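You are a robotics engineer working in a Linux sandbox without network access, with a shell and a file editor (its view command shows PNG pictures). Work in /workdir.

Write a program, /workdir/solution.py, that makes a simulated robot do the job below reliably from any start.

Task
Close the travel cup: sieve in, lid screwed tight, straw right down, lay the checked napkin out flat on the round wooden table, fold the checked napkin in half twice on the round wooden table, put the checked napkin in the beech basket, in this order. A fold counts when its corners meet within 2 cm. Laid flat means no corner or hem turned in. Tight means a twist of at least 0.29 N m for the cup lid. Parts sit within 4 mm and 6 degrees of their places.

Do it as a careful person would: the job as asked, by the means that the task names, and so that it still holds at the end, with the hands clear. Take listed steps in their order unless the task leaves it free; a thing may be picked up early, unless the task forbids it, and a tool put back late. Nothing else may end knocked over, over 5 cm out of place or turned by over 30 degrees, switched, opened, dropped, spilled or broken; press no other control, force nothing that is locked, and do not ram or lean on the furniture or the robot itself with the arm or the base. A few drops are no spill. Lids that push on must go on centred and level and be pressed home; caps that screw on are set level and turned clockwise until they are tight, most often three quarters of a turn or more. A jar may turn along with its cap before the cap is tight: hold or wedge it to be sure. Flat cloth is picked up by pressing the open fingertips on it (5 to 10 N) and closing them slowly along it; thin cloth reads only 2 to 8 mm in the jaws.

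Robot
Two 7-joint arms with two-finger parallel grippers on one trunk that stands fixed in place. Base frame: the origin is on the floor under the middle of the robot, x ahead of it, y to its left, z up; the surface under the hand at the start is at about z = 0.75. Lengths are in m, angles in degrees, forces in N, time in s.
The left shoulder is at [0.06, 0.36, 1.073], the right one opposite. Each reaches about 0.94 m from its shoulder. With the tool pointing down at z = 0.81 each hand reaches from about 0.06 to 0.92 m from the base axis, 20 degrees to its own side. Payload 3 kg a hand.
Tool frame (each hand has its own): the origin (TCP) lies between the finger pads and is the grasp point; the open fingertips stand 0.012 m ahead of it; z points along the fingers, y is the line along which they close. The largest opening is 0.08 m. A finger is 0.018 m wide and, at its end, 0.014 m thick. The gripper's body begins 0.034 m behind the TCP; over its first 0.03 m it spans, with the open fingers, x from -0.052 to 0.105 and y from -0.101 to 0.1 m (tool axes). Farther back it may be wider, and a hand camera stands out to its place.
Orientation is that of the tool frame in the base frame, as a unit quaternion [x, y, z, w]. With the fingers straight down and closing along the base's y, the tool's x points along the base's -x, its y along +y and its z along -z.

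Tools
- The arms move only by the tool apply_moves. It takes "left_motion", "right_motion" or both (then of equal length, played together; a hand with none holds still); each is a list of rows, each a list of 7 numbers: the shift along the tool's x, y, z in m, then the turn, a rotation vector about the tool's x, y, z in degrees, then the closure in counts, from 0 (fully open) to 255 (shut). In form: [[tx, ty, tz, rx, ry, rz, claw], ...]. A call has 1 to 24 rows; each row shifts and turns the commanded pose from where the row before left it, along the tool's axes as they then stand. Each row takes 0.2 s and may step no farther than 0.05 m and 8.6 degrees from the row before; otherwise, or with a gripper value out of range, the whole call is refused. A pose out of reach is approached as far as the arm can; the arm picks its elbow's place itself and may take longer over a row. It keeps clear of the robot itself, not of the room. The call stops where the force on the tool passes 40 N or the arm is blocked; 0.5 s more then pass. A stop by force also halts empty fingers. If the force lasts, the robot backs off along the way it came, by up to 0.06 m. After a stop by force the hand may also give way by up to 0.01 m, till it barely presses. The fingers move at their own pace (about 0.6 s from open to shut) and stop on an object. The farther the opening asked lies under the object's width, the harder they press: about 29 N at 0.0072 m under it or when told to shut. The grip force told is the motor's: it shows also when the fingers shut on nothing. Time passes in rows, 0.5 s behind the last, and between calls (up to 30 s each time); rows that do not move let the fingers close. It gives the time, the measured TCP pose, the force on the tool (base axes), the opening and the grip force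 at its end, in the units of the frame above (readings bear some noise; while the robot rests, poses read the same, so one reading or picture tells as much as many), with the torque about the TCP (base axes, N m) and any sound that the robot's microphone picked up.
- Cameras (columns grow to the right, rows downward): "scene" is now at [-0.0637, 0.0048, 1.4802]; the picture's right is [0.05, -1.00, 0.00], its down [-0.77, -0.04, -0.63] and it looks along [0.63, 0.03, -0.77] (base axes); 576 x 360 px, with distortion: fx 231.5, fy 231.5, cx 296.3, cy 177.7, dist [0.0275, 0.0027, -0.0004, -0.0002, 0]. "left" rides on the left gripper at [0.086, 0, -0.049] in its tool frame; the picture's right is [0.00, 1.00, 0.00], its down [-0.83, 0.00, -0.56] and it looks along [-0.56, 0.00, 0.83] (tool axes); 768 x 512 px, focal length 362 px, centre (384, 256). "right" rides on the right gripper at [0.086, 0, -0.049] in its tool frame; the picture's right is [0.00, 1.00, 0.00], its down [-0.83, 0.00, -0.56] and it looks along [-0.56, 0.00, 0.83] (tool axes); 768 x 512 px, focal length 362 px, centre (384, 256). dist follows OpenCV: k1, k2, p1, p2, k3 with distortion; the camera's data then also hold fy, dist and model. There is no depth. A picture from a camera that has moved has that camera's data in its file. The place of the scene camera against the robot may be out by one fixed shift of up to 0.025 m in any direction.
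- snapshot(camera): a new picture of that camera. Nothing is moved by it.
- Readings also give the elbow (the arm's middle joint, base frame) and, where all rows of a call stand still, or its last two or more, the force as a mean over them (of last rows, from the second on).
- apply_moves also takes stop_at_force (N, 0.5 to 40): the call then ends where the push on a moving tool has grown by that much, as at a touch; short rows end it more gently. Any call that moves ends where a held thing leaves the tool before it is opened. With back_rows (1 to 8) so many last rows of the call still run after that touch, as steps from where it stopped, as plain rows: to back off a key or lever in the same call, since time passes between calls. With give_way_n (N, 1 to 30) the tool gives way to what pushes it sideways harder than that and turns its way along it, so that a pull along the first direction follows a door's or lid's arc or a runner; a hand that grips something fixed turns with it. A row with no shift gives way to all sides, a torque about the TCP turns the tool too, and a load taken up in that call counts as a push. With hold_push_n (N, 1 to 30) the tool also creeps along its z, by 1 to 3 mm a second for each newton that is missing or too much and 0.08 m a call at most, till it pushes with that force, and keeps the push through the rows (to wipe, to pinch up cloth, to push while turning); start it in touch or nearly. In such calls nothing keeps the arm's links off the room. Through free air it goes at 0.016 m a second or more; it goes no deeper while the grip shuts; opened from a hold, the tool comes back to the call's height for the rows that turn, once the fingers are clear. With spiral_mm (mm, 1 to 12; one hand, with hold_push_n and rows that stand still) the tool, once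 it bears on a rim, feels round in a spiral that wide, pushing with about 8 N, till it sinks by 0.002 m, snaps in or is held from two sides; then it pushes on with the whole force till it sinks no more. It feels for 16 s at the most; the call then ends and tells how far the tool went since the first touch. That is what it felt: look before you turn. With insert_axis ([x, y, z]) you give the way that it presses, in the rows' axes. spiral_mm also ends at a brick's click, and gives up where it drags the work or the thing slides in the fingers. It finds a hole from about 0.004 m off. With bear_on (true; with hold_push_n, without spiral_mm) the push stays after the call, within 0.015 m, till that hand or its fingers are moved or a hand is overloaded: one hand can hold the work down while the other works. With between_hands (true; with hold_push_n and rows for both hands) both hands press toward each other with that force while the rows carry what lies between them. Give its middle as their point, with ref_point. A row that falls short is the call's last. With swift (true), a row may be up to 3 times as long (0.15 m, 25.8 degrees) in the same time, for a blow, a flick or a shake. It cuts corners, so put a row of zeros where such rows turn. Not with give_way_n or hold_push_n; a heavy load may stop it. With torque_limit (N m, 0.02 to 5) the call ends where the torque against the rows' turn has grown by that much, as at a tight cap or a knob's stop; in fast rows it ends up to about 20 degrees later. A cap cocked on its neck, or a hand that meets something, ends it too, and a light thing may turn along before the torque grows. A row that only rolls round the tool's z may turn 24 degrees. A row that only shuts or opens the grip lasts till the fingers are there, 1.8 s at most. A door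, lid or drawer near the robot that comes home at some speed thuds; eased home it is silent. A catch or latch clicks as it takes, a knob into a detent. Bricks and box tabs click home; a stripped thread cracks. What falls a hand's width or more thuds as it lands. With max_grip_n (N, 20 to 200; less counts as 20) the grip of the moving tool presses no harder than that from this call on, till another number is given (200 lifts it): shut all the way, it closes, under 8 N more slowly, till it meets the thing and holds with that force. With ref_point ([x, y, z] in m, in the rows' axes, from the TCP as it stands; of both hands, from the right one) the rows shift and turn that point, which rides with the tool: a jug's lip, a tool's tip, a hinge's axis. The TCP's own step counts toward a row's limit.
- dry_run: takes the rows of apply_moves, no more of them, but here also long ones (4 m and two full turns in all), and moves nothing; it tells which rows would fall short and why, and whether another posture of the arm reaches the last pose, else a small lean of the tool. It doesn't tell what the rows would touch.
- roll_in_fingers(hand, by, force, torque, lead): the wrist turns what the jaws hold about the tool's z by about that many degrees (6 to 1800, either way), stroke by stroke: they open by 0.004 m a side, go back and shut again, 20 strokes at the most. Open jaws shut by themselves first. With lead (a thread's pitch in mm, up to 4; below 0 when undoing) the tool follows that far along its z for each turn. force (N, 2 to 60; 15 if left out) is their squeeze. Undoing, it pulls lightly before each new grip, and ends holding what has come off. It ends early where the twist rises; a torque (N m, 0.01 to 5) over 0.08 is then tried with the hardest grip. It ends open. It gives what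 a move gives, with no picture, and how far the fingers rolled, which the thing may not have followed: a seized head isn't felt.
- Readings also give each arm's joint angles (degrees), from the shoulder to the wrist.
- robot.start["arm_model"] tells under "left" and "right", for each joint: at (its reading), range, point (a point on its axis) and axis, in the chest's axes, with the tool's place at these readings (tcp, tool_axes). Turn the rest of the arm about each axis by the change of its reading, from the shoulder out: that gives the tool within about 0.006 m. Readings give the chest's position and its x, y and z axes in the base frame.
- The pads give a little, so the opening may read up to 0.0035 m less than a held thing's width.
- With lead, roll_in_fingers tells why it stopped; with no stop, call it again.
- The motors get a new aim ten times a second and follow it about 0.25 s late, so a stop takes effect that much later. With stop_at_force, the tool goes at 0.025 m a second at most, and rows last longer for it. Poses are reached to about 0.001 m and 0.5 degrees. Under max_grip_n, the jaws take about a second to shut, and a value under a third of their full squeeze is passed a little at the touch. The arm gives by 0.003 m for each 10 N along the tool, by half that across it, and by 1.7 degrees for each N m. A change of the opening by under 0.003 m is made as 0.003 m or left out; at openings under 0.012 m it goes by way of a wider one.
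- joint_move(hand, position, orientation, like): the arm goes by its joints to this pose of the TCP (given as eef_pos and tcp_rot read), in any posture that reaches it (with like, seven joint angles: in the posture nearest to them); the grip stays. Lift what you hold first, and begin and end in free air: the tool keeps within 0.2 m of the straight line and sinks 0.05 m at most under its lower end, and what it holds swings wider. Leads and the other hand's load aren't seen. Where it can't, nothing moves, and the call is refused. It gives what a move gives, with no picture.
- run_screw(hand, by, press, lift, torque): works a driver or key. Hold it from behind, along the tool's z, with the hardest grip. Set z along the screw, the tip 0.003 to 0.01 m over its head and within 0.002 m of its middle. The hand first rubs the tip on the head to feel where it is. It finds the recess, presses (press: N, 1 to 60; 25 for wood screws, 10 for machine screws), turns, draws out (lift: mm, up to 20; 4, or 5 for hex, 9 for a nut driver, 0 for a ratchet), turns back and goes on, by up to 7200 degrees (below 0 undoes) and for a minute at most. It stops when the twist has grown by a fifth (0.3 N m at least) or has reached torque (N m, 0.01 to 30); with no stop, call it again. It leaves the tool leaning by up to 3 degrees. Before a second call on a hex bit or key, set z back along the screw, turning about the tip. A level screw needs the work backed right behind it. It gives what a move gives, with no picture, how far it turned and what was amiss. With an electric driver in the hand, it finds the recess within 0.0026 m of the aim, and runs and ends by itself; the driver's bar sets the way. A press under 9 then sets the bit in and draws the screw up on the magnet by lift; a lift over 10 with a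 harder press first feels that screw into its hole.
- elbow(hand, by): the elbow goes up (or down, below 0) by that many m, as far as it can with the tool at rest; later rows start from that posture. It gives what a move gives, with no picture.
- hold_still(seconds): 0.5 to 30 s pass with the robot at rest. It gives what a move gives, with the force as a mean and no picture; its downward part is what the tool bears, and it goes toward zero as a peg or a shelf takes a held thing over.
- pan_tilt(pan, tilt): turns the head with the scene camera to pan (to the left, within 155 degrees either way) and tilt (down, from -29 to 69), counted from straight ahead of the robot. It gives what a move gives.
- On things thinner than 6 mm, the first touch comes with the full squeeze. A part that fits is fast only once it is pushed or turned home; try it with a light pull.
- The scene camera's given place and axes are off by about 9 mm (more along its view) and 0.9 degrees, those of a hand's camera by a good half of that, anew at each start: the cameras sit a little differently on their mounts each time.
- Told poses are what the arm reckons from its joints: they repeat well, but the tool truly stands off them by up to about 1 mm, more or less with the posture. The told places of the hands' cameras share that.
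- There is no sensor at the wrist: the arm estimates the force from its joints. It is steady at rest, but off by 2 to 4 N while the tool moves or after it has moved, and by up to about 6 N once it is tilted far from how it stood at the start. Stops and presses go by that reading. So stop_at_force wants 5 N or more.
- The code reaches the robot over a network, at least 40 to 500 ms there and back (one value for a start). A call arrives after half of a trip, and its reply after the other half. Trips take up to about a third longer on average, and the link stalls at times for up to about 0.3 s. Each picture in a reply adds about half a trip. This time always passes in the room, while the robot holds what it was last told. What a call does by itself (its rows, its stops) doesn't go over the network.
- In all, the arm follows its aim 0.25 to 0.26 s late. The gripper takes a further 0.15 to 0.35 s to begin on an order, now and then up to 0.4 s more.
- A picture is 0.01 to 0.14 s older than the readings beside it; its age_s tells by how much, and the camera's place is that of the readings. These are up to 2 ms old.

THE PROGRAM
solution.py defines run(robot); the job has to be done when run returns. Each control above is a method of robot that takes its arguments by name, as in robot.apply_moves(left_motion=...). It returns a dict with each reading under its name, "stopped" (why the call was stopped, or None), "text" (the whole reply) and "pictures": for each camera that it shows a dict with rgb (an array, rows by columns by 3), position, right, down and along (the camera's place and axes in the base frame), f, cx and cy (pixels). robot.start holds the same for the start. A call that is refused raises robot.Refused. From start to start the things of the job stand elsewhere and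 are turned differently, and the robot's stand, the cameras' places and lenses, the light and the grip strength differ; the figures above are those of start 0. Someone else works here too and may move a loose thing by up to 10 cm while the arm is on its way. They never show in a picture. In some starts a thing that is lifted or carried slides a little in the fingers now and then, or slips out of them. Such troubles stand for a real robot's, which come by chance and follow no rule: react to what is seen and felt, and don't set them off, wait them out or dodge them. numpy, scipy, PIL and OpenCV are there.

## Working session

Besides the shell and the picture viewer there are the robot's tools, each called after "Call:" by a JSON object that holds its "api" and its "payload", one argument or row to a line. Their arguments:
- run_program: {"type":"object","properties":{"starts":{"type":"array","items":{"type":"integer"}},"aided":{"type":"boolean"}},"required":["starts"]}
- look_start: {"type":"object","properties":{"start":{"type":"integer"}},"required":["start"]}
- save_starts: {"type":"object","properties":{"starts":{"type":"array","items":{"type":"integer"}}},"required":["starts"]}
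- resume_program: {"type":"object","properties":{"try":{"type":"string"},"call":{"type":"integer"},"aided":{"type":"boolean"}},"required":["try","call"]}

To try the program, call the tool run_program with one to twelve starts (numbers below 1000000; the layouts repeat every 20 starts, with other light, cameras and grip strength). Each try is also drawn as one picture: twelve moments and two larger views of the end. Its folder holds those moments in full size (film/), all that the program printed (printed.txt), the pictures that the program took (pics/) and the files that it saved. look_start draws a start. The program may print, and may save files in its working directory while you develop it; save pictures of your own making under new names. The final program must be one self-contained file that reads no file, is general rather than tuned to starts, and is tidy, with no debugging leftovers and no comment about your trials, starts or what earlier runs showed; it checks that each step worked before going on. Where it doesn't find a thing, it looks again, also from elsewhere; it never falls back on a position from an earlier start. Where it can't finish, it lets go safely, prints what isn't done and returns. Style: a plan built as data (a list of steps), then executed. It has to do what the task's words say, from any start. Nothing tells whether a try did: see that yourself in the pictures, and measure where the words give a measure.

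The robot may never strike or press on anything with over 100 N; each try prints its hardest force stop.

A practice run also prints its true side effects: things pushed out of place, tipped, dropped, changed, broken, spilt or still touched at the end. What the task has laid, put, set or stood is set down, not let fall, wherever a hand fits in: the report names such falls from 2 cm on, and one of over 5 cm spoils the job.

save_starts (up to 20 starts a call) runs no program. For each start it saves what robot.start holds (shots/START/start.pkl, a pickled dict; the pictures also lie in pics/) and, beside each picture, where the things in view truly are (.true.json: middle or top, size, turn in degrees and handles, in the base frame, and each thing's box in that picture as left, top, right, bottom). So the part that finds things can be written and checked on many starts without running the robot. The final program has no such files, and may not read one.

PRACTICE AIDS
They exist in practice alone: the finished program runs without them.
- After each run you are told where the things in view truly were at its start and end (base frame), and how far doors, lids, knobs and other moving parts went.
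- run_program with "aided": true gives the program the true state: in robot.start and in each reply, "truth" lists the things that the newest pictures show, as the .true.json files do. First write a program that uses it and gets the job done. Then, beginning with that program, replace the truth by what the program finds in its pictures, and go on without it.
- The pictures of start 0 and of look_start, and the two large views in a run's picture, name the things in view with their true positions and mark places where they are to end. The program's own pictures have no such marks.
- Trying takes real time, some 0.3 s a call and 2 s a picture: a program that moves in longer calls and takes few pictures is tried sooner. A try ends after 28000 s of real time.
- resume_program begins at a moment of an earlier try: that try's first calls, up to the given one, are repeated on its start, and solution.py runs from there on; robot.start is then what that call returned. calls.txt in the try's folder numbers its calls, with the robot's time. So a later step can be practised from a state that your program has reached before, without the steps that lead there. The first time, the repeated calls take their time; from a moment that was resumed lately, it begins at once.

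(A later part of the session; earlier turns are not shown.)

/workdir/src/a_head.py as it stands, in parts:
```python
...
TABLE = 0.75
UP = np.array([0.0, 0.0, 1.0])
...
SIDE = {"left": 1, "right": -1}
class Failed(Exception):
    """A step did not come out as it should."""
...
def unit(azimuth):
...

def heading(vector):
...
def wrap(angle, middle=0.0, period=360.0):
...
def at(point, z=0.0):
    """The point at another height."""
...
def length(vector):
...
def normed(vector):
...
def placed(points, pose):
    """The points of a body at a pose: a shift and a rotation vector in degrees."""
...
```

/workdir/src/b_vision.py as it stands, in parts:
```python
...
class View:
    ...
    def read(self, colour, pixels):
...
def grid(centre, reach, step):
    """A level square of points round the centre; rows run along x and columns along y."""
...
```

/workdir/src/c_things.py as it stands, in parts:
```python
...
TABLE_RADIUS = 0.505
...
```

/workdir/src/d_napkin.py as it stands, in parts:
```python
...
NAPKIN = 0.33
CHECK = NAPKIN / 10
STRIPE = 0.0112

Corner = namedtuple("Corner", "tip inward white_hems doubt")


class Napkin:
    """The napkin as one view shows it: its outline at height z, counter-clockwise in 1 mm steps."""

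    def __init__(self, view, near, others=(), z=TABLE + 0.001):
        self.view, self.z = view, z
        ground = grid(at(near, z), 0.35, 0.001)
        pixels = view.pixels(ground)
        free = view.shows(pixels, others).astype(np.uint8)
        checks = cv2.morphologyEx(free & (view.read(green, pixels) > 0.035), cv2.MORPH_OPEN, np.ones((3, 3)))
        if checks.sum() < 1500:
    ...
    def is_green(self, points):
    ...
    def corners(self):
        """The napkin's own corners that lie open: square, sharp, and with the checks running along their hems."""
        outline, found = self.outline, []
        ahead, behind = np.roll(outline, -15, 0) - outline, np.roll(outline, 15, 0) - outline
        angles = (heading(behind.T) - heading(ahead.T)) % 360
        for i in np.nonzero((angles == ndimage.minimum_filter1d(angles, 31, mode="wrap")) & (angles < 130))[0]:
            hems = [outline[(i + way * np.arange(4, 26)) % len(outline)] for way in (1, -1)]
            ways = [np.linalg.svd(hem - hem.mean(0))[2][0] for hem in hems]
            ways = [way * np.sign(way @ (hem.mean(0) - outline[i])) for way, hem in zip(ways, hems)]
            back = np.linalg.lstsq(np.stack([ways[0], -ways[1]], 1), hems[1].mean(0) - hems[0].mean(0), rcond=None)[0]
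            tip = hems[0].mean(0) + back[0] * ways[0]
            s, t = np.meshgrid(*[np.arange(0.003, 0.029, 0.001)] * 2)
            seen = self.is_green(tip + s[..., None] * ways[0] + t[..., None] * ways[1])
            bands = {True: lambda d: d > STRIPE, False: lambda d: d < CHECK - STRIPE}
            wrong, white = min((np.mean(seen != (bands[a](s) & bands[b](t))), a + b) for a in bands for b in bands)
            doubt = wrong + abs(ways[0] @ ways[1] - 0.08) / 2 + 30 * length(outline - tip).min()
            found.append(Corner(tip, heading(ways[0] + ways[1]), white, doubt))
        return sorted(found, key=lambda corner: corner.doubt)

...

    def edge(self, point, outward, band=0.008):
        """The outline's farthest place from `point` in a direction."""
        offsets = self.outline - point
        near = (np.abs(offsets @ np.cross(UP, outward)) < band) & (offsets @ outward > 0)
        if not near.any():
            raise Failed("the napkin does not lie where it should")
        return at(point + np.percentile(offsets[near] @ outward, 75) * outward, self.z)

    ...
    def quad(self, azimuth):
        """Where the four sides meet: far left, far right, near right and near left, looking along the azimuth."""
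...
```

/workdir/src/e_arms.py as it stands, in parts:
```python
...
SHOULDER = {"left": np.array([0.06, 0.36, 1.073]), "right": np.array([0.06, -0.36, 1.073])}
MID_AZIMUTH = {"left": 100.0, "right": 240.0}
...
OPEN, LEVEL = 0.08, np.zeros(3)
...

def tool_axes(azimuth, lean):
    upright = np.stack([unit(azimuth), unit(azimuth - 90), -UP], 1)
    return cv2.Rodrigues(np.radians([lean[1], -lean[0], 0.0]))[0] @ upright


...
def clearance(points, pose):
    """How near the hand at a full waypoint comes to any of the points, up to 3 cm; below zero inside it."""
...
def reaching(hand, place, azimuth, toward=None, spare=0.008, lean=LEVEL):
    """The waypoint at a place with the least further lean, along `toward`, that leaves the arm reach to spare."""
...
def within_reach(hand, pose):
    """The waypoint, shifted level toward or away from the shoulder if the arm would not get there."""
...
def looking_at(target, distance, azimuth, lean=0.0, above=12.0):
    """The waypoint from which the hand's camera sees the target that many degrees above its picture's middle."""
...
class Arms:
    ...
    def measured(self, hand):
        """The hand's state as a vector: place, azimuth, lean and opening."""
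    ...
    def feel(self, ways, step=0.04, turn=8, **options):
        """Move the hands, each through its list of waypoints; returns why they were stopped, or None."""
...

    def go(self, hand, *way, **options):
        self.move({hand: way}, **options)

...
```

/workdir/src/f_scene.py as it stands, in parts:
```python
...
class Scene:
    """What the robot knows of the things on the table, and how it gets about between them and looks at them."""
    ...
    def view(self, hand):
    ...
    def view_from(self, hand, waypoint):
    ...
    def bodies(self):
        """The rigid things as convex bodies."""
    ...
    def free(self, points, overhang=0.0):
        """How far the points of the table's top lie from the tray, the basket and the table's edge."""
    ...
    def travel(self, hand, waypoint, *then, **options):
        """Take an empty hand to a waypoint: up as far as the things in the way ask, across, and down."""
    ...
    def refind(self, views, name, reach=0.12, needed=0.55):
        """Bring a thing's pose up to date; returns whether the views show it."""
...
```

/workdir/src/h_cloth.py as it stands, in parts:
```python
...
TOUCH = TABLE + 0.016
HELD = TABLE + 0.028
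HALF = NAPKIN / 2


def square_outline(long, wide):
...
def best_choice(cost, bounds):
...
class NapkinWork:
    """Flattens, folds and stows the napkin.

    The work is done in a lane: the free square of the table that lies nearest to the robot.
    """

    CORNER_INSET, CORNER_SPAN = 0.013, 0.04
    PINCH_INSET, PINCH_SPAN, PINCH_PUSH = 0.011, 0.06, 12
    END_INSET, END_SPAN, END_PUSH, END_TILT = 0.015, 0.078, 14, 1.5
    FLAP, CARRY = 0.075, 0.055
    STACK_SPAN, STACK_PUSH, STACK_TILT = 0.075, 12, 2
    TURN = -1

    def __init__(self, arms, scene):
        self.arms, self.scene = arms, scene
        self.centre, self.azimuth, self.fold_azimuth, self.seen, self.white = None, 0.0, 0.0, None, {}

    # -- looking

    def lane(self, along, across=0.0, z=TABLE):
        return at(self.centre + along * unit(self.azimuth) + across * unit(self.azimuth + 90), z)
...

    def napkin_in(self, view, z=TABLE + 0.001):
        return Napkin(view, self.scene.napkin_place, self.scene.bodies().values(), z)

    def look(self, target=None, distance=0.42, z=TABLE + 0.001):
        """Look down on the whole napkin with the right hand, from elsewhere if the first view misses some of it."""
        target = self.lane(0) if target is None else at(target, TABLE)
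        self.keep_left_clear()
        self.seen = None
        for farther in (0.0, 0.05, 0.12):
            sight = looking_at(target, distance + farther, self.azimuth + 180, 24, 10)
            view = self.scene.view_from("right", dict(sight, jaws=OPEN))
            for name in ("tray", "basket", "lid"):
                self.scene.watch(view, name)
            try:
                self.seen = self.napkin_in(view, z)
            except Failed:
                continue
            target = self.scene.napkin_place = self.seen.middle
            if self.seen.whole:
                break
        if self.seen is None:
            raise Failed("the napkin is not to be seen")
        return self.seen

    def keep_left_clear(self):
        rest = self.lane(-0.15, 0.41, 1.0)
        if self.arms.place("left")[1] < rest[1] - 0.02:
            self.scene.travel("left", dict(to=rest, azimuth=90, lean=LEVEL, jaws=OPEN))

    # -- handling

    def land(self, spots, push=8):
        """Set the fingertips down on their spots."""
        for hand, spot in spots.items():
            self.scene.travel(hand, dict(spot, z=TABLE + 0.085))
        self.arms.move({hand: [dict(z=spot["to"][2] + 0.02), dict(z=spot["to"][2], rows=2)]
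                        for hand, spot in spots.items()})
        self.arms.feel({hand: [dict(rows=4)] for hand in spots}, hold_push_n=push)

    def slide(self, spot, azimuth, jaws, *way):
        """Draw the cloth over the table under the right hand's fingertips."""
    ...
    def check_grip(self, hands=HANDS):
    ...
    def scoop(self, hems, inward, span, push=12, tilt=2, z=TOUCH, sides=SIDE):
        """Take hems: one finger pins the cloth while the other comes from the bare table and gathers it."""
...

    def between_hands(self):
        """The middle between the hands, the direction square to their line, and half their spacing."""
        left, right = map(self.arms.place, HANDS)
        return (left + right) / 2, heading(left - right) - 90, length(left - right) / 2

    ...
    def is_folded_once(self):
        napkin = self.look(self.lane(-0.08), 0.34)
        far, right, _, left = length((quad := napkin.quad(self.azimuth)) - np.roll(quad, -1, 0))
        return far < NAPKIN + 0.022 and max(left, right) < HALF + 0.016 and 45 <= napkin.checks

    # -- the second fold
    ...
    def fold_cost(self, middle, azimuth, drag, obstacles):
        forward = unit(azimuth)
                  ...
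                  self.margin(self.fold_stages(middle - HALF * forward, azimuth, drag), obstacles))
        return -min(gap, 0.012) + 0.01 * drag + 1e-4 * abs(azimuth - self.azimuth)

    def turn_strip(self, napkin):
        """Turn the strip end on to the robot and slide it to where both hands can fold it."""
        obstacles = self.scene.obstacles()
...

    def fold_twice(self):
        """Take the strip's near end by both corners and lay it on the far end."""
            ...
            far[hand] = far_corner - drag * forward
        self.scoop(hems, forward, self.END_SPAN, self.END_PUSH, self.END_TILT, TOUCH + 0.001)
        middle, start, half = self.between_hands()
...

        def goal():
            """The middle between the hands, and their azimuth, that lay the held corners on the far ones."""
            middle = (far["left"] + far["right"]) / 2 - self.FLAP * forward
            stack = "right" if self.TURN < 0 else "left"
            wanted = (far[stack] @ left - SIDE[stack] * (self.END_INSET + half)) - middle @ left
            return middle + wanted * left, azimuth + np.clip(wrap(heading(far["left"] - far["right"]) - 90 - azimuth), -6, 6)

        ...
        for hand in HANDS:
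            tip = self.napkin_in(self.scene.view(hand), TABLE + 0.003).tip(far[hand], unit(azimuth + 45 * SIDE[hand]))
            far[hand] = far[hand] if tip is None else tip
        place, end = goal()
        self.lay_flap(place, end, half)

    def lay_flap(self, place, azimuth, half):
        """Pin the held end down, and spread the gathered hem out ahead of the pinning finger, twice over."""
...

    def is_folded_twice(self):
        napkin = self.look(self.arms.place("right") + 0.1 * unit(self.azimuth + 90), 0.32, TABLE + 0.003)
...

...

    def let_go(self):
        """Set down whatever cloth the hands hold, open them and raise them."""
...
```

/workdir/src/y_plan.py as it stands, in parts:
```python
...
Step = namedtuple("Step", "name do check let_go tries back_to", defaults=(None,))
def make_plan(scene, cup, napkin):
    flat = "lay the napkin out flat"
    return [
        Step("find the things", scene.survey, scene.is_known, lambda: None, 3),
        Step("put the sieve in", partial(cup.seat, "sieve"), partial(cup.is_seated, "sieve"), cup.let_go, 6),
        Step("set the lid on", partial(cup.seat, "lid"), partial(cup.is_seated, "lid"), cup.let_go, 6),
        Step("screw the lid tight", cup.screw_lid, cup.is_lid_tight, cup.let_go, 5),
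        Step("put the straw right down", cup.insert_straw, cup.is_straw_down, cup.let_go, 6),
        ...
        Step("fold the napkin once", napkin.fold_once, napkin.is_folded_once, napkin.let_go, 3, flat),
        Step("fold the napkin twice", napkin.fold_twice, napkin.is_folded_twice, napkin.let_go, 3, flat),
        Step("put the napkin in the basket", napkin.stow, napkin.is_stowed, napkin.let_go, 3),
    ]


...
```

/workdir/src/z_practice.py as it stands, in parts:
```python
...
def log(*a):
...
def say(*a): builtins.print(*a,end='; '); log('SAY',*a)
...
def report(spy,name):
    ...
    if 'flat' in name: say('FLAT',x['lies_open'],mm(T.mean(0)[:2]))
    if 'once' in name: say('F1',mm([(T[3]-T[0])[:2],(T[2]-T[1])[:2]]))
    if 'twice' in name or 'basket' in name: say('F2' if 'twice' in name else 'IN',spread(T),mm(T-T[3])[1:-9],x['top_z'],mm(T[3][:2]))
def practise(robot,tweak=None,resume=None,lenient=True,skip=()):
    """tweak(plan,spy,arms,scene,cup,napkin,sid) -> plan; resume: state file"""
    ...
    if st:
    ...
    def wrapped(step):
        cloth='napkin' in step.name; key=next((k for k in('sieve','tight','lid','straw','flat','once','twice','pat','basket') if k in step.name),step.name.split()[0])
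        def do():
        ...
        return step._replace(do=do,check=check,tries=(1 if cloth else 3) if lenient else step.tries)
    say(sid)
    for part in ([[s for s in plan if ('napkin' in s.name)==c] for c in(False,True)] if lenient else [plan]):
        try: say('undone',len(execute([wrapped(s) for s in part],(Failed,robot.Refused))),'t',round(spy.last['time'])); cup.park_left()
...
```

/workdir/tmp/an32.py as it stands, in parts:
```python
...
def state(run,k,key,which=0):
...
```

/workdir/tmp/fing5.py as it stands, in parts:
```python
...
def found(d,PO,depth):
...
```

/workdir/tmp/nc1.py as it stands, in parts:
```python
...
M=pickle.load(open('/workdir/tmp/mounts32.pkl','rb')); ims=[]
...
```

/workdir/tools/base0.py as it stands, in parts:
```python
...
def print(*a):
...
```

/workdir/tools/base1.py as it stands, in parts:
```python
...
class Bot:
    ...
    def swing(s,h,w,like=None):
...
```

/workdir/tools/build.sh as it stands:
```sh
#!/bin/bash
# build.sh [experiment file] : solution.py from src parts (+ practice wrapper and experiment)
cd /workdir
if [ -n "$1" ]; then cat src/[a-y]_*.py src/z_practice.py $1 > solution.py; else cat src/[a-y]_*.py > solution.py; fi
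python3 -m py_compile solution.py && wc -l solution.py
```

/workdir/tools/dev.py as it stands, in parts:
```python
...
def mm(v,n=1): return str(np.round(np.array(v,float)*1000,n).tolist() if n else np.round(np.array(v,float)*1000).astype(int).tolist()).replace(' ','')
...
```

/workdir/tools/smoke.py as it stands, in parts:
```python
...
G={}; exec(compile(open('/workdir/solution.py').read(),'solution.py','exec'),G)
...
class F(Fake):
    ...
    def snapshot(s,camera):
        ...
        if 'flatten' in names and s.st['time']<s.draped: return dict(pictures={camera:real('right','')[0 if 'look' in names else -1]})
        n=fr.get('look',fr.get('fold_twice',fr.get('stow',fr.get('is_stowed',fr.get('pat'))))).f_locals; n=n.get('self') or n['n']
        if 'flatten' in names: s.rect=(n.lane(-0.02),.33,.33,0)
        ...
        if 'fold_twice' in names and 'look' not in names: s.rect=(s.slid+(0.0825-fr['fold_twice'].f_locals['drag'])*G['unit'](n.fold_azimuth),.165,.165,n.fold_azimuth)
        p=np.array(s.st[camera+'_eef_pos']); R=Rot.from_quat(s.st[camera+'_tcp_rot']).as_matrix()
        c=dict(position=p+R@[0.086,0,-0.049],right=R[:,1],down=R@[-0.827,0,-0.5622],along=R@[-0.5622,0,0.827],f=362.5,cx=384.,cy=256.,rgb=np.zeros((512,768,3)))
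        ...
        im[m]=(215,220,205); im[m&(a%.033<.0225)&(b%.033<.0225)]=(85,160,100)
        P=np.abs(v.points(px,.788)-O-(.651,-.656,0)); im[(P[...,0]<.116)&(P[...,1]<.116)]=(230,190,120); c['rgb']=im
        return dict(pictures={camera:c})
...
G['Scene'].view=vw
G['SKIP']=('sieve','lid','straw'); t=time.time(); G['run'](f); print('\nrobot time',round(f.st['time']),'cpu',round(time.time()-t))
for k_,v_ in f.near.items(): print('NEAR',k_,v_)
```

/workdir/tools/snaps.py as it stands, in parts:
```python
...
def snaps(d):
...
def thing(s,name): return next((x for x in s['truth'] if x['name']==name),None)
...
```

View /workdir/tmp/m.png

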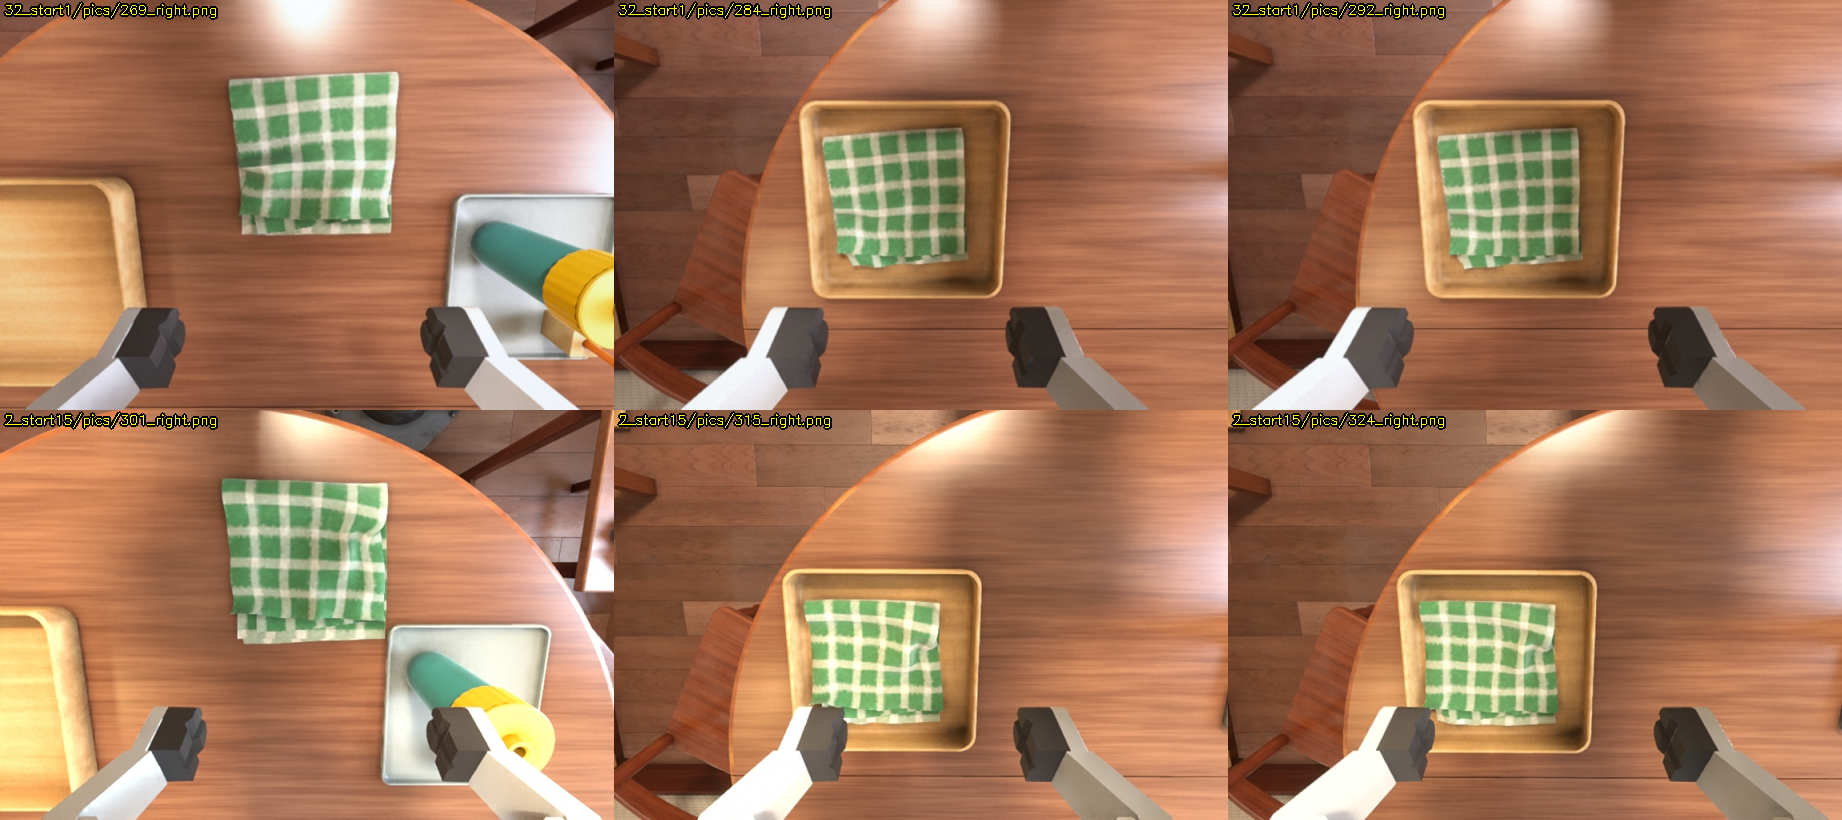

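```bash
cd /workdir; python3 - <<'EOF'
import re
p='src/d_napkin.py'; s=open(p).read()
s=s.replace('''class Napkin:
''','''def band(inside, white_hem):
    """Whether the checks are green this far inside a hem of that kind."""
    return inside % CHECK > STRIPE if white_hem else inside % CHECK < CHECK - STRIPE


class Napkin:
''',1)
s=s.replace('''            bands = {True: lambda d: d > STRIPE, False: lambda d: d < CHECK - STRIPE}
            wrong, white = min((np.mean(seen != (bands[a](s) & bands[b](t))), a + b) for a in bands for b in bands)
''','''            wrong, white = min((np.mean(seen != (band(s, a) & band(t, b))), a + b) for a in (0, 1) for b in (0, 1))
''')
s=s.replace('''    def edge(self, point''','''    def top_corner(self, tip, inward, white_hems):
        """The corner of the top layer near a corner of the outline, and how well the checks there bear it out.

        `inward` holds the azimuths that lead in from the layer's two hems, `white_hems` the kinds of these.
        """
        s, t = np.meshgrid(*[np.arange(-0.008, 0.12, 0.001)] * 2, indexing="ij")
        checks = np.float32(band(s + 0.008, white_hems[0]) & band(t + 0.008, white_hems[1]))[:70, :70] - 0.5
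        fade = np.exp(-np.hypot(s + 0.008, t + 0.008) / 0.04)[:70, :70]
        best = (-np.inf, None, 0.0)
        for skews in itertools.product((-6, 0, 6), repeat=2):
            points = tip + s[..., None] * unit(inward[0] + skews[0]) + t[..., None] * unit(inward[1] + skews[1])
            seen = np.float32(self.is_green(points)) - 0.5
            agree = 0.5 + 2 * cv2.matchTemplate(seen, np.float32(checks * fade / fade.sum()), cv2.TM_CCORR)
            worth = agree - 3 * (s + t)[:len(agree), :len(agree)]
            cell = np.unravel_index(worth.argmax(), worth.shape)
            best = max(best, (worth[cell], points[cell], agree[cell]), key=lambda found: found[0])
        return best[1:]

    def edge(self, point''')
open(p,'w').write(s)
EOF
tools/build.sh; cat tools/dev.py | head -20; cat > tmp/tc1.py <<'EOF'
import sys; sys.path.insert(0,"/workdir/tmp")
from nc1 import *
for k in (1,15):
    for s in snaps(f'/workdir/runs/032_start{k}'):
        if s['tag'].startswith(('look<is_folded_twice','is_stowed')):
            basket=s['tag'].startswith('is_st'); sc=Scene(None); sc.__dict__.update(state('032',k,'flat')['scene']); v=mk(s,M[k,'right']); t=thing(s,'checked napkin'); T=np.array(t['own_corners'])
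            n=Napkin(v,np.array(t['centre']),[b for nm,b in sc.bodies().items() if not(basket and nm=='basket')],TABLE+.005+.005*basket)
            try: q=n.quad(0)
            except Failed as e: print(e); continue
            c,a=n.top_corner(q[1],(180,90),(0,0)); print(k,s['tag'][:14],n.checks,round(n.area,4),'outline',mm(q[1]-T[3]),'top',mm(c-T[2]),round(float(a),2),'true',mm(T-T[3]))
EOF
time python3 tmp/tc1.py
```

```text
1631 solution.py
import sys,glob,json,pickle,time; sys.path.insert(0,'/workdir/tools')
import cv2,numpy as np
from vis import load; from snaps import snaps,thing; from montage import montage
for _f in sorted(glob.glob('/workdir/src/[a-y]_*.py')): exec(compile(open(_f).read(),_f,'exec'))
np.set_printoptions(precision=4,suppress=True,linewidth=170)
SHIFT={**dict.fromkeys((0,2,3,6,8,14,16),(0,0)),1:(.05,.1),7:(.05,.1),4:(0,.05),11:(0,.05),5:(.05,-.05),**dict.fromkeys((9,12,13,17,18,19),(.05,.05)),10:(-.1,.1),15:(.1,0)}
def org(k): return np.r_[SHIFT[k%20],0.]
K21=(0,1,2,3,4,5,6,8,9,10,14,15)
def mm(v,n=1): return str(np.round(np.array(v,float)*1000,n).tolist() if n else np.round(np.array(v,float)*1000).astype(int).tolist()).replace(' ','')
def draw(view,shape,pose,im=None,col=(0,0,255)):
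    if im is None: im=view.rgb[:,:,::-1].astype(np.uint8).copy()
    b,_=hull(shape.points,view.pixels(placed(shape.points,pose)),120)
    for p in view.pixels(placed(b,pose)):
        if view.shows(p): im[int(round(p[1])),int(round(p[0]))]=col
    return im
1 look<is_folded 25 0.029 outline [1.7,1.3,4.0] top [3.8,33.5,-2.0] 0.92 true [[1.0,-2.0,1.0],[-2.0,17.0,11.0],[-23.0,-3.0,6.0],[0.0,0.0,0.0]]
1 is_stowed<_run 25 0.0277 outline [9.8,-9.1,4.0] top [6.3,-4.1,-26.0] 0.85 true [[-1.0,-3.0,0.0],[3.0,7.0,21.0],[-16.0,-10.0,30.0],[0.0,0.0,0.0]]
1 is_stowed<_run 25 0.0279 outline [4.0,-4.9,4.0] top [0.3,0.2,-13.0] 0.86 true [[0.0,-1.0,0.0],[3.0,7.0,14.0],[-16.0,-11.0,17.0],[0.0,0.0,0.0]]
15 look<is_folded 28 0.0308 outline [1.5,-5.6,4.0] top [4.5,1.4,-7.0] 0.86 true [[-6.0,-7.0,0.0],[-15.0,16.0,5.0],[-37.0,-11.0,11.0],[0.0,0.0,0.0]]
15 is_stowed<_run 26 0.0273 outline [12.8,1.3,4.0] top [14.3,25.5,-28.0] 0.93 true [[-1.0,7.0,1.0],[-1.0,18.0,19.0],[-31.0,-9.0,32.0],[0.0,0.0,0.0]]
15 is_stowed<_run 28 0.0285 outline [3.0,-5.6,4.0] top [8.1,-1.3,-20.0] 0.9 true [[0.0,3.0,1.0],[-3.0,21.0,12.0],[-27.0,-10.0,24.0],[0.0,0.0,0.0]]
real	0m1.327s
user	0m1.254s
sys	0m0.183s
```

```bash
cd /workdir; python3 - <<'EOF'
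p='src/d_napkin.py'; s=open(p).read()
a=s.index("        s, t = np.meshgrid(*[np.arange(-0.008, 0.12"); b=s.index("    def edge(self, point")
s=s[:a]+'''        s, t = np.meshgrid(np.arange(-0.008, 0.125, 0.001), np.arange(-0.008, 0.092, 0.001), indexing="ij")
        u, v = s[:70, :70] - s.min(), t[:70, :70] - t.min()
        fade = np.exp(-np.hypot(u, v) / 0.04)
        checks = np.float32(((band(u, white_hems[0]) & band(v, white_hems[1])) - 0.5) * fade / fade.sum())
        best = (-np.inf, None, 0.0)
        for skews in itertools.product((-6, 0, 6), repeat=2):
            points = tip + s[..., None] * unit(inward[0] + skews[0]) + t[..., None] * unit(inward[1] + skews[1])
            agree = 0.5 + 2 * cv2.matchTemplate(np.float32(self.is_green(points) - 0.5), checks, cv2.TM_CCORR)
            worth = agree - 3.5 * s[:len(agree), :1]
            cell = np.unravel_index(worth.argmax(), worth.shape)
            best = max(best, (worth[cell], points[cell], agree[cell]), key=lambda found: found[0])
        return best[1:]

'''+s[b:]
open(p,'w').write(s)
EOF
python3 tmp/tc1.py | cut -c1-90
```

```text
1 look<is_folded 25 0.029 outline [1.7,1.3,4.0] top [0.2,0.8,-2.0] 0.82 true [[1.0,-2.0,1.
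1 is_stowed<_run 25 0.0277 outline [9.8,-9.1,4.0] top [14.6,23.7,-26.0] 0.83 true [[-1.0,-
1 is_stowed<_run 25 0.0279 outline [4.0,-4.9,4.0] top [7.8,29.1,-13.0] 0.83 true [[0.0,-1.
15 look<is_folded 28 0.0308 outline [1.5,-5.6,4.0] top [4.5,1.4,-7.0] 0.86 true [[-6.0,-7.
15 is_stowed<_run 26 0.0273 outline [12.8,1.3,4.0] top [14.3,25.5,-28.0] 0.93 true [[-1.0,
15 is_stowed<_run 28 0.0285 outline [3.0,-5.6,4.0] top [6.4,28.9,-20.0] 0.94 true [[0.0,3.
```

```bash
cd /workdir; cp -r src tmp/src_034; python3 - <<'EOF'
p='src/d_napkin.py'; s=open(p).read()
s=s.replace('''Corner = namedtuple("Corner", "tip inward white_hems doubt")
''','''Corner = namedtuple("Corner", "tip inward white_hems doubt")
# A place on the outline, the way out there, and how far the top layer ends short of it.
Hem = namedtuple("Hem", "place outward short")
''')
s=s.replace("np.arange(-0.008, 0.092, 0.001)","np.arange(-0.011, 0.09, 0.001)")
s=s.replace('''    def edge(self, point''','''    def hems(self, tip, inward, white_hems):
        """How the layers meet at the two hems next to a corner of the outline."""
        top, support = self.top_corner(tip, inward, white_hems)
        if support < 0.7:
            raise Failed("the top layer's corner is not to be seen")
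        ways = [unit(azimuth) for azimuth in inward]
        places = [self.edge(top + 0.02 * way + 0.016 * other, -way) for way, other in (ways, ways[::-1])]
        return [Hem(place, -way, (top - place) @ way) for place, way in zip(places, ways)]

    def edge(self, point''')
open(p,'w').write(s)

p='src/e_arms.py'; s=open(p).read()
s=s.replace('''

def tool_axes(''','''# Joint angles of the right arm, with its elbow up as usual and with its elbow out of the left arm's way.
ELBOW_UP, ELBOW_OUT = [0, 0, 0, 135, 0, 55, -90], [-85, 40, 55, 145, -80, 40, -41]


def tool_axes(''',1)
s=s.replace('''    def go(self, hand''','''    def swing(self, hand, like):
        """Bring an arm into the posture nearest to these joint angles, with its hand where it is."""
        aim = self.aim[hand]
        orientation = Rotation.from_matrix(tool_axes(aim[3], aim[4:6])).as_quat()
        self.state = self.robot.joint_move(hand=hand, position=aim[:3].tolist(), orientation=orientation.tolist(),
                                           like=like)
        aim[:6] = self.measured(hand)[:6]

    def go(self, hand''')
open(p,'w').write(s)

p='src/h_cloth.py'; s=open(p).read()
s=s.replace('''    FLAP, CARRY = 0.075, 0.055
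    STACK_SPAN, STACK_PUSH, STACK_TILT = 0.075, 12, 2
    TURN = -1
''','''    FLAP, CARRY = 0.072, 0.055
    STACK_SPAN, STACK_PUSH, STACK_TILT = 0.075, 12, 2
    DRAW_PUSH, DRAW_TILTS = 7, (1, 2, 0.3, 1.5)
''')
s=s.replace('''        self.centre, self.azimuth, self.fold_azimuth, self.seen, self.white = None, 0.0, 0.0, None, {}
''','''        self.centre, self.azimuth, self.seen, self.white = None, 0.0, None, {}
        self.fold_azimuth, self.loose_corner, self.floor, self.elbow = 0.0, None, TABLE, ELBOW_UP
''')
s=s.replace('''    def napkin_in(self, view, z=TABLE + 0.001):
        return Napkin(view, self.scene.napkin_place, self.scene.bodies().values(), z)

    def look(self, target=None, distance=0.42, z=TABLE + 0.001):''','''    def napkin_in(self, view, height=0.001):
        others = [body for name, body in self.scene.bodies().items() if name != "basket" or self.floor == TABLE]
        return Napkin(view, self.scene.napkin_place, others, self.floor + height)

    def look(self, target=None, distance=0.42, height=0.001):''')
s=s.replace("self.napkin_in(view, z)","self.napkin_in(view, height)")
s=s.replace('''        self.keep_left_clear()
        self.seen = None''','''        self.keep_left_clear()
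        self.set_elbow(ELBOW_UP)
        self.seen = None''')
s=s.replace('''    # -- handling
''','''    def set_elbow(self, elbow):
        if elbow != self.elbow:
            self.scene.travel("right", dict(to=(0.47, -0.46, 1.0), azimuth=270, lean=LEVEL, jaws=OPEN))
            self.arms.swing("right", elbow)
            self.elbow = elbow

    # -- handling
''')
s=s.replace('''    def between_hands(self):''','''    def draw_top(self, hem, tilt):
        """Pin the lower layers at a hem with one finger and draw the top layer up to it with the other."""
        way, obstacles = min(hem.short - 0.004, 0.04), self.scene.obstacles()
        place = at(hem.place - (hem.short + 0.019) / 2 * hem.outward, self.floor + TOUCH - TABLE + 0.001)
        spots = [reaching("right", place, heading(hem.outward) + turn, np.cross(hem.outward, UP), 0.004)
                 for turn in (-90, 90)]
        spots = [dict(spot, lean=spot["lean"] - tilt * hem.outward, jaws=hem.short + 0.014) for spot in spots]
        spot = max(spots, key=lambda spot: min(clearance(obstacles, spot), 0.006)
                   - 1e-5 * abs(wrap(spot["azimuth"] - MID_AZIMUTH["right"])))
        if clearance(obstacles, spot) > 0.003:
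            self.land({"right": spot}, self.DRAW_PUSH)
            draw = dict(jaws=spot["jaws"] - way, by=way / 2 * hem.outward, rows=1 + int(way / 0.003))
            self.arms.feel({"right": [draw, dict(rows=2)]}, hold_push_n=self.DRAW_PUSH, max_grip_n=20)
            self.arms.go("right", dict(by=0.05 * UP))

    def even_out(self, hems):
        """Draw the top layer out wherever it ends short; `hems` looks how the layers meet."""
        for tilt in self.DRAW_TILTS:
            hem = max(hems(), key=lambda hem: hem.short)
            if hem.short < 0.010:
                break
            self.draw_top(hem, tilt)

    def is_even(self, hems):
        shorts = np.maximum([hem.short for hem in hems()], 0)
        return length(shorts.reshape(-1, 2)).max() < 0.017

    def between_hands(self):''')
s=s.replace('''        napkin = self.look(self.lane(-0.08), 0.34)
        far, right, _, left = length((quad := napkin.quad(self.azimuth)) - np.roll(quad, -1, 0))
        return far < NAPKIN + 0.022 and max(left, right) < HALF + 0.016 and 45 <= napkin.checks
''','''        napkin = self.look(self.lane(-0.06), 0.34, 0.002)
        far, right, _, left = length((quad := napkin.quad(self.azimuth)) - np.roll(quad, -1, 0))
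        return far < NAPKIN + 0.022 and max(left, right) < HALF + 0.022 and napkin.checks >= 45

    def strip_hems(self):
        napkin = self.look(self.lane(-0.06), 0.34, 0.002)
        far_left, far_right = napkin.quad(self.azimuth)[:2]
        left, white = heading(far_left - far_right), self.white
        return (napkin.hems(far_left, (left + 90, left + 180), (white["far"], white["left"]))
                + napkin.hems(far_right, (left + 90, left), (white["far"], not white["left"])))
''')
s=s.replace("return -min(gap, 0.012) + 0.01 * drag + 1e-4 * abs(azimuth - self.azimuth)",
            "return -min(gap, 0.012) + 0.02 * drag - 0.01 * middle[0] + 1e-4 * abs(azimuth - self.azimuth)")
a=s.index("    def turn_strip"); b=s.index("    def fold_twice")
s=s[:a]+'''    def glide(self, outline, start, goal, grip_turn, overhang=0.02):
        """Slide the folded cloth past the things about; `start` and `goal` each give its middle and its azimuth."""
        way, turn = [], goal[1] - start[1]
        for share in np.linspace(0, 1, 10)[1:]:
            straight = start[0] + share * (goal[0] - start[0])
            places = grid(straight, 0.06 * (share < 1), 0.004).reshape(-1, 3)
            turned = placed(outline, [0, 0, 0, 0, 0, start[1] + share * turn])
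            gaps = self.scene.free(places[:, None] + turned, overhang).min(1)
            worth = np.minimum(gaps, 0.012) - 0.1 * length(places - straight)
            way.append(dict(to=places[worth.argmax(), :2], turn=turn / 9))
        self.slide(start[0], start[1] + grip_turn, OPEN, *way)

    def turn_strip(self, napkin):
        """Turn the strip end on to the robot and slide it to where both hands can fold it."""
        obstacles = self.scene.obstacles()
        obstacles = obstacles[length((obstacles - self.centre)[:, :2]) < 0.35]
        along, across, skew, _ = best_choice(
            lambda c: self.fold_cost(self.lane(c[0], c[1]), self.azimuth + c[2], c[3], obstacles),
            [(-0.04, 0.12), (-0.09, 0.09), (-12, 12), (0, 0.2)])
        quad, self.fold_azimuth = napkin.quad(self.azimuth), self.azimuth + skew
        start = (quad.mean(0), heading(quad[0] + quad[3] - quad[1] - quad[2]))
        self.glide(square_outline(NAPKIN + 0.01, HALF + 0.005), start, (self.lane(along, across), self.fold_azimuth), 270)

'''+s[b:]
s=s.replace('''        self.scoop(hems, forward, self.END_SPAN''','''        self.set_elbow(ELBOW_OUT)
        self.scoop(hems, forward, self.END_SPAN''')
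s=s.replace('''            stack = "right" if self.TURN < 0 else "left"
            wanted = (far[stack] @ left - SIDE[stack] * (self.END_INSET + half)) - middle @ left
''','''            wanted = (far["right"] - middle) @ left + self.END_INSET + half
''')
s=s.replace("self.napkin_in(self.scene.view(hand), TABLE + 0.003)","self.napkin_in(self.scene.view(hand), 0.003)")
s=s.replace('''        self.lay_flap(place, end, half)
''','''        self.lay_flap(place, end, half)
        self.loose_corner = far["right"]
''')
a=s.index("    def is_folded_twice"); b=s.index("    def let_go")
s=s[:a]+'''    def packet(self):
        """Look straight down on the corner at which the napkin's own four corners lie; returns the packet's quad."""
        napkin = self.look(self.loose_corner + 0.035 * unit(self.fold_azimuth + 135), 0.32, 0.005)
        quad = napkin.quad(self.fold_azimuth)
        self.loose_corner, self.fold_azimuth = quad[1], heading(quad[3] - quad[1]) - 135
        return quad

    def packet_hems(self):
        tip, white = self.packet()[1], (not self.white["left"], not self.white["far"])
        return self.seen.hems(tip, (self.fold_azimuth + 180, self.fold_azimuth + 90), white)

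    def is_folded_twice(self):
        quad = self.packet()
        return length(quad - np.roll(quad, 1, 0)).max() < HALF + 0.035 and self.seen.checks >= 22

    # -- into the basket

    def stow(self):
        """Take the packet by its four corners together and lay it along a diagonal of the basket."""
        arms, scene = self.arms, self.scene
        self.find_basket()
        quad = self.packet()
        inward = normed(quad[3] - quad[1])
        tip = quad[1] + ((self.seen.outline - quad[1]) @ inward).min() * inward
        side = min((1, -1), key=lambda side: abs(wrap(heading(inward) + 90 * side - 270)))
        self.scoop({"right": tip}, inward, self.STACK_SPAN, self.STACK_PUSH, self.STACK_TILT, TOUCH + 0.002, {"right": side})
        azimuth = self.lay_in_basket(heading(inward), side, self.STACK_SPAN, 0.06)
        self.smooth(azimuth, side)

    def find_basket(self):
        scene = self.scene
        sight = looking_at(scene.place("basket"), 0.36, self.azimuth + 180, 24, 10)
        if not scene.refind([scene.view_from("right", sight)], "basket"):
            raise Failed("the basket is not to be seen")

    def lay_in_basket(self, inward, side, flap, opening):
        arms, basket, hang = self.arms, self.scene.place("basket"), HALF * np.sqrt(2) - flap + 0.004
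        top, near = TOUCH + hang, flap - 0.135 + 0.012 * (flap < 0.05)

        def laying(azimuth):
            return [reaching("right", at(basket + along * unit(azimuth), z), azimuth + 90 * side) for along, z in (
                (0.125, top + 0.055), (0.125, top), (near + 0.025, TABLE + 0.055), (near, TABLE + 0.035))]

        azimuth = min(self.scene.poses["basket"][5] + np.arange(45, 360, 90),
                      key=lambda azimuth: abs(wrap(azimuth - inward)) + 15 * length(laying(azimuth)[-1]["lean"]))
        arms.go("right", dict(by=0.5 * hang * unit(inward), z=top + 0.05, lean=LEVEL), dict(rows=3), step=0.02)
        way = laying(azimuth)
        arms.go("right", way[0], dict(rows=4), *way[1:], step=0.015, turn=5)
        self.check_grip(["right"])
        arms.go("right", dict(jaws=opening, by=-(opening / 2 - 0.003) * unit(azimuth), rows=6), dict(rows=2),
                dict(z=TABLE + 0.1))
        self.floor, self.scene.napkin_place = BASKET_FLOOR, basket
        self.loose_corner, self.fold_azimuth = basket - 0.11 * unit(azimuth), azimuth - 135
        return azimuth

    def smooth(self, azimuth, side):
        """Pin the packet near its middle and stroke it out toward its loose corners."""
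        inward = unit(azimuth)
        spot = reaching("right", at(self.scene.place("basket") - 0.035 * inward, TOUCH + 0.009), azimuth + 90 * side,
                        np.cross(inward, UP), 0.004)
        self.land({"right": dict(spot, jaws=0.004, lean=spot["lean"] - 8 * inward)}, 6)
        stroke = dict(jaws=OPEN, by=0.001 * UP - 0.038 * inward, lean=spot["lean"] - 3 * inward, rows=10)
        self.arms.feel({"right": [stroke, dict(rows=2)]}, hold_push_n=6)
        self.arms.go("right", dict(by=0.06 * UP, rows=3))

    def is_stowed(self):
        if not self.is_folded_twice():
            return False
        pose = self.scene.poses["basket"]
        inside = (self.seen.outline - pose[:3]) @ np.stack([unit(pose[5]), unit(pose[5] + 90)], 1)
        return np.abs(inside).max() < 0.114

'''+s[b:]
s=s.replace("HALF = NAPKIN / 2\n","HALF = NAPKIN / 2\nBASKET_FLOOR = TABLE + 0.005\n")
open(p,'w').write(s)

p='src/y_plan.py'; s=open(p).read()
s=s.replace('''    flat = "lay the napkin out flat"
''','''    flat = "lay the napkin out flat"

    def evening(name, hems, back_to=None):
        return Step(name, partial(napkin.even_out, hems), partial(napkin.is_even, hems), napkin.let_go, 2, back_to)

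''')
s=s.replace('''        Step("fold the napkin twice"''','''        evening("even out the napkin's first fold", napkin.strip_hems, flat),
        Step("fold the napkin twice"''')
s=s.replace('''        Step("put the napkin in the basket", napkin.stow, napkin.is_stowed, napkin.let_go, 3),
''','''        evening("even out the napkin's second fold", napkin.packet_hems, flat),
        Step("put the napkin in the basket", napkin.stow, napkin.is_stowed, napkin.let_go, 3),
        evening("even out the napkin in the basket", napkin.packet_hems),
''')
open(p,'w').write(s)

p='src/z_practice.py'; s=open(p).read()
s=s.replace("if 'once' in name: say('F1'","if 'once' in name or 'first' in name: say('F1'")
s=s.replace("if 'twice' in name or 'basket' in name: say('F2' if 'twice' in name else 'IN'","if 'twice' in name or 'second' in name or 'basket' in name: say('IN' if 'basket' in name else 'F2'")
s=s.replace("('sieve','tight','lid','straw','flat','once','twice','pat','basket')","('sieve','tight','lid','straw','flat','once','twice','first','second','even','basket')")
s=s.replace("    say(sid)\n","""    hems=Napkin.hems
    def spied(self,*a):
        h=hems(self,*a); log('HEMS',mm([x.short for x in h]),round(float(self.top_corner(*a)[1]),2)); return h
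    Napkin.hems=spied
    say(sid)
""")
open(p,'w').write(s)
EOF
grep -n "TURN\b" src/*.py; grep -n "def keep_left" -A5 src/h_cloth.py; cat tools/fake.py
```

```text
90:    def keep_left_clear(self):
91-        rest = self.lane(-0.15, 0.41, 1.0)
92-        if self.arms.place("left")[1] < rest[1] - 0.02:
93-            self.scene.travel("left", dict(to=rest, azimuth=90, lean=LEVEL, jaws=OPEN))
94-
95-    def set_elbow(self, elbow):
import pickle,numpy as np,sys,glob,json
from scipy.spatial.transform import Rotation as Rot
sys.path.insert(0,'/workdir/tools'); from vis import load
class Fake:
    class Refused(Exception): pass
    def __init__(s,k=0):
        s.start=pickle.load(open(f'/workdir/shots/{k}/start.pkl','rb')); s.start['truth']=json.load(open(f'/workdir/shots/{k}/pics/000_scene.true.json'))['things']; s.st=dict(s.start,stopped=None,text='')
    def apply_moves(s,**k):
        for h in('left','right'):
            if h+'_motion' not in k: continue
            p=np.array(s.st[h+'_eef_pos']); R=Rot.from_quat(s.st[h+'_tcp_rot']); assert 1<=len(k[h+'_motion'])<=24
            for r in k[h+'_motion']:
                assert np.linalg.norm(r[:3])<=0.05 and (np.linalg.norm(r[3:6])<=8.6 or np.linalg.norm(r[3:5])<1e-6),r
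                p=p+R.apply(r[:3]); R=R*Rot.from_rotvec(r[3:6],degrees=True)
            s.st[h+'_eef_pos']=p.tolist(); s.st[h+'_tcp_rot']=R.as_quat().tolist(); s.st[h+'_width']=max(0.002,0.08*(1-r[6]/255))
        s.st['time']+=0.5+0.2*len(k[h+'_motion'] if h+'_motion' in k else k['left_motion']); return dict(s.st)
    def snapshot(s,camera): return dict(text='',pictures={camera:s.pic},truth=s.truth())
```

```bash
cd /workdir; sed -i 's/flap - 0.135 + 0.012 \* (flap < 0.05)/flap - 0.135 + 0.017 * (flap < 0.05)/' src/h_cloth.py
cat > tmp/x35.py <<'EOF'
# end push, tilt; draw push; transfer (0 = scoop, else overhang)
V={0:(14,1.5,7,0),2:(14,.5,5,.032),3:(20,1.5,10,0),6:(14,1.5,7,.04),8:(20,.5,7,0),14:(14,1.5,10,0),
   1:(14,.5,7,.032),4:(20,1.5,5,0),5:(14,1.5,7,0),9:(20,.5,10,.026),10:(14,1.5,7,.032),15:(14,1.5,7,0)}
def tweak(plan,spy,arms,scene,cup,n,sid):
    n.END_PUSH,n.END_TILT,n.DRAW_PUSH,OH=V[sid]
    def stow():
        n.find_basket(); quad=n.packet(); table=scene.place('table'); square=square_outline(HALF+.008,HALF+.008); far=length(quad[1]-quad.mean(0))
        def lay(c): return table+(TABLE_RADIUS+OH)*unit(c[0]),c[0]-180+c[1]
        def cost(c):
            tip,e=lay(c); return -min(scene.free(placed(square,np.r_[tip+far*unit(e),0,0,e-135]),.07).min(),.008)-.02*length(at(tip-SHOULDER['right']))+5e-5*abs(c[1])
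        c=best_choice(cost,[(190,220),(-15,15)]); tip,e=lay(c); log('EDGE',np.round(c),mm(tip-spy.O),round(e))
        n.glide(square,(quad.mean(0),n.fold_azimuth),(tip+far*unit(e),e-135),225,.07)
        scene.view_from('right',within_reach('right',looking_at(tip+.03*unit(e),.3,e+90,24,10)))
        E=unit(e); th=50; f=np.sin(np.radians(th))*E-np.cos(np.radians(th))*UP; u=np.cos(np.radians(th))*E+np.sin(np.radians(th))*UP
        edge=tip+OH/np.cos(np.radians(c[1]))*E
        def low(out,h,w=OPEN,**k): return dict(to=edge-out*E+h*UP-.012*f+w/2*u,azimuth=e+90,lean=th*E,jaws=w,**k)
        scene.travel('right',dict(to=edge+.18*UP+.05*E,azimuth=e+90,lean=LEVEL,jaws=OPEN))
        arms.go('right',low(.04,.07),low(.045,-.045),dict(rows=1)); scene.view('right')
        arms.feel({'right':[low(.007,-.045)]},stop_at_force=6); scene.view('right')
        arms.go('right',low(.008,-.03),low(.010,-.012),low(.012,.002),dict(rows=1),step=.008); scene.view('right')
        arms.go('right',low(.012,.002,.013,rows=10),low(.012,.002,0),dict(rows=2),max_grip_n=200); scene.view('right')
        arms.go('right',dict(by=.04*UP+.005*E),step=.015); n.check_grip(['right'])
        n.lay_in_basket(e,1,OH-.01,.03)
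    if OH: plan=[s._replace(do=stow) if s.name.startswith('put the napkin') else s for s in plan]
    return plan
def run(robot): practise(robot,tweak,skip=SKIP)
SKIP=('sieve','lid','straw')
EOF
python3 - <<'EOF'
p='/workdir/tools/smoke.py'; s=open(p).read()
a=s.index("        n=fr.get('look'"); b=s.index("        p=np.array(s.st[camera+'_eef_pos']); R=Rot.from_quat(s.st[camera+'_tcp_rot']).as_matrix()")
s=s[:a]+'''        n=G['NW']
        if 'flatten' in names: s.rect=(n.lane(-0.02),.33,.33,0)
        if 'is_flat' in names: s.rect=(n.lane(0),.33,.33,0)
        if 'fold_once' in names: s.rect=(n.lane(-fr['fold_once'].f_locals['back']),.33,.33,0)
        if 'is_folded_once' in names: s.rect=(n.lane(-0.095),.168,.33,0)
        if 'fold_twice' in names and 'look' in names: s.rect=(s.slid,.33,.168,n.fold_azimuth)
        if 'fold_twice' in names and 'look' not in names: s.rect=(s.slid+(0.0825-fr['fold_twice'].f_locals['drag'])*G['unit'](n.fold_azimuth),.165,.165,n.fold_azimuth)
        if n.floor>.75: s.rect=(n.scene.place('basket'),.165,.165,n.fold_azimuth)
'''+s[b:]
s=s.replace("P=np.abs(v.points(px,.788)-O-(.651,-.656,0)); im[(P[...,0]<.116)&(P[...,1]<.116)]=(230,190,120)","P=np.abs(v.points(px,.788)-O-(.651,-.656,0)); im[(P[...,0]<.116)&(P[...,1]<.116)&~m]=(230,190,120)")
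s=s.replace("    def snapshot(s,camera):","    def joint_move(s,**k): return dict(s.st)\n    def snapshot(s,camera):")
s=s.replace("G['SKIP']=","""init=G['NapkinWork'].__init__
def ini(self,*a): init(self,*a); G['NW']=self
G['NapkinWork'].__init__=ini; tc=G['Napkin'].top_corner; cnt=[0]
def top(self,tip,inward,w):
    tc(self,tip,inward,w); cnt[0]+=1; big=cnt[0]%12; return tip+(.02 if big<5 else .004)*G['unit'](inward[0])+(.012 if big<7 else .002)*G['unit'](inward[1]),.9
G['Napkin'].top_corner=top
G['SKIP']=""")
open(p,'w').write(s)
EOF
tools/build.sh tmp/x35.py; for k in 0 10; do python3 tools/smoke.py $k 2>&1 | tail -25 | cut -c1-260 & done; wait
```

```text
1836 solution.py
10; CRASH error("OpenCV(4.12.0) /io/opencv/modules/imgproc/src/filter.dispatch.cpp:1527: error: (-215:Assertio; CRASH KeyError('table'); 
robot time 26 cpu 3
0; CRASH error("OpenCV(4.12.0) /io/opencv/modules/imgproc/src/filter.dispatch.cpp:1527: error: (-215:Assertio; CRASH KeyError('table'); 
robot time 26 cpu 3
```

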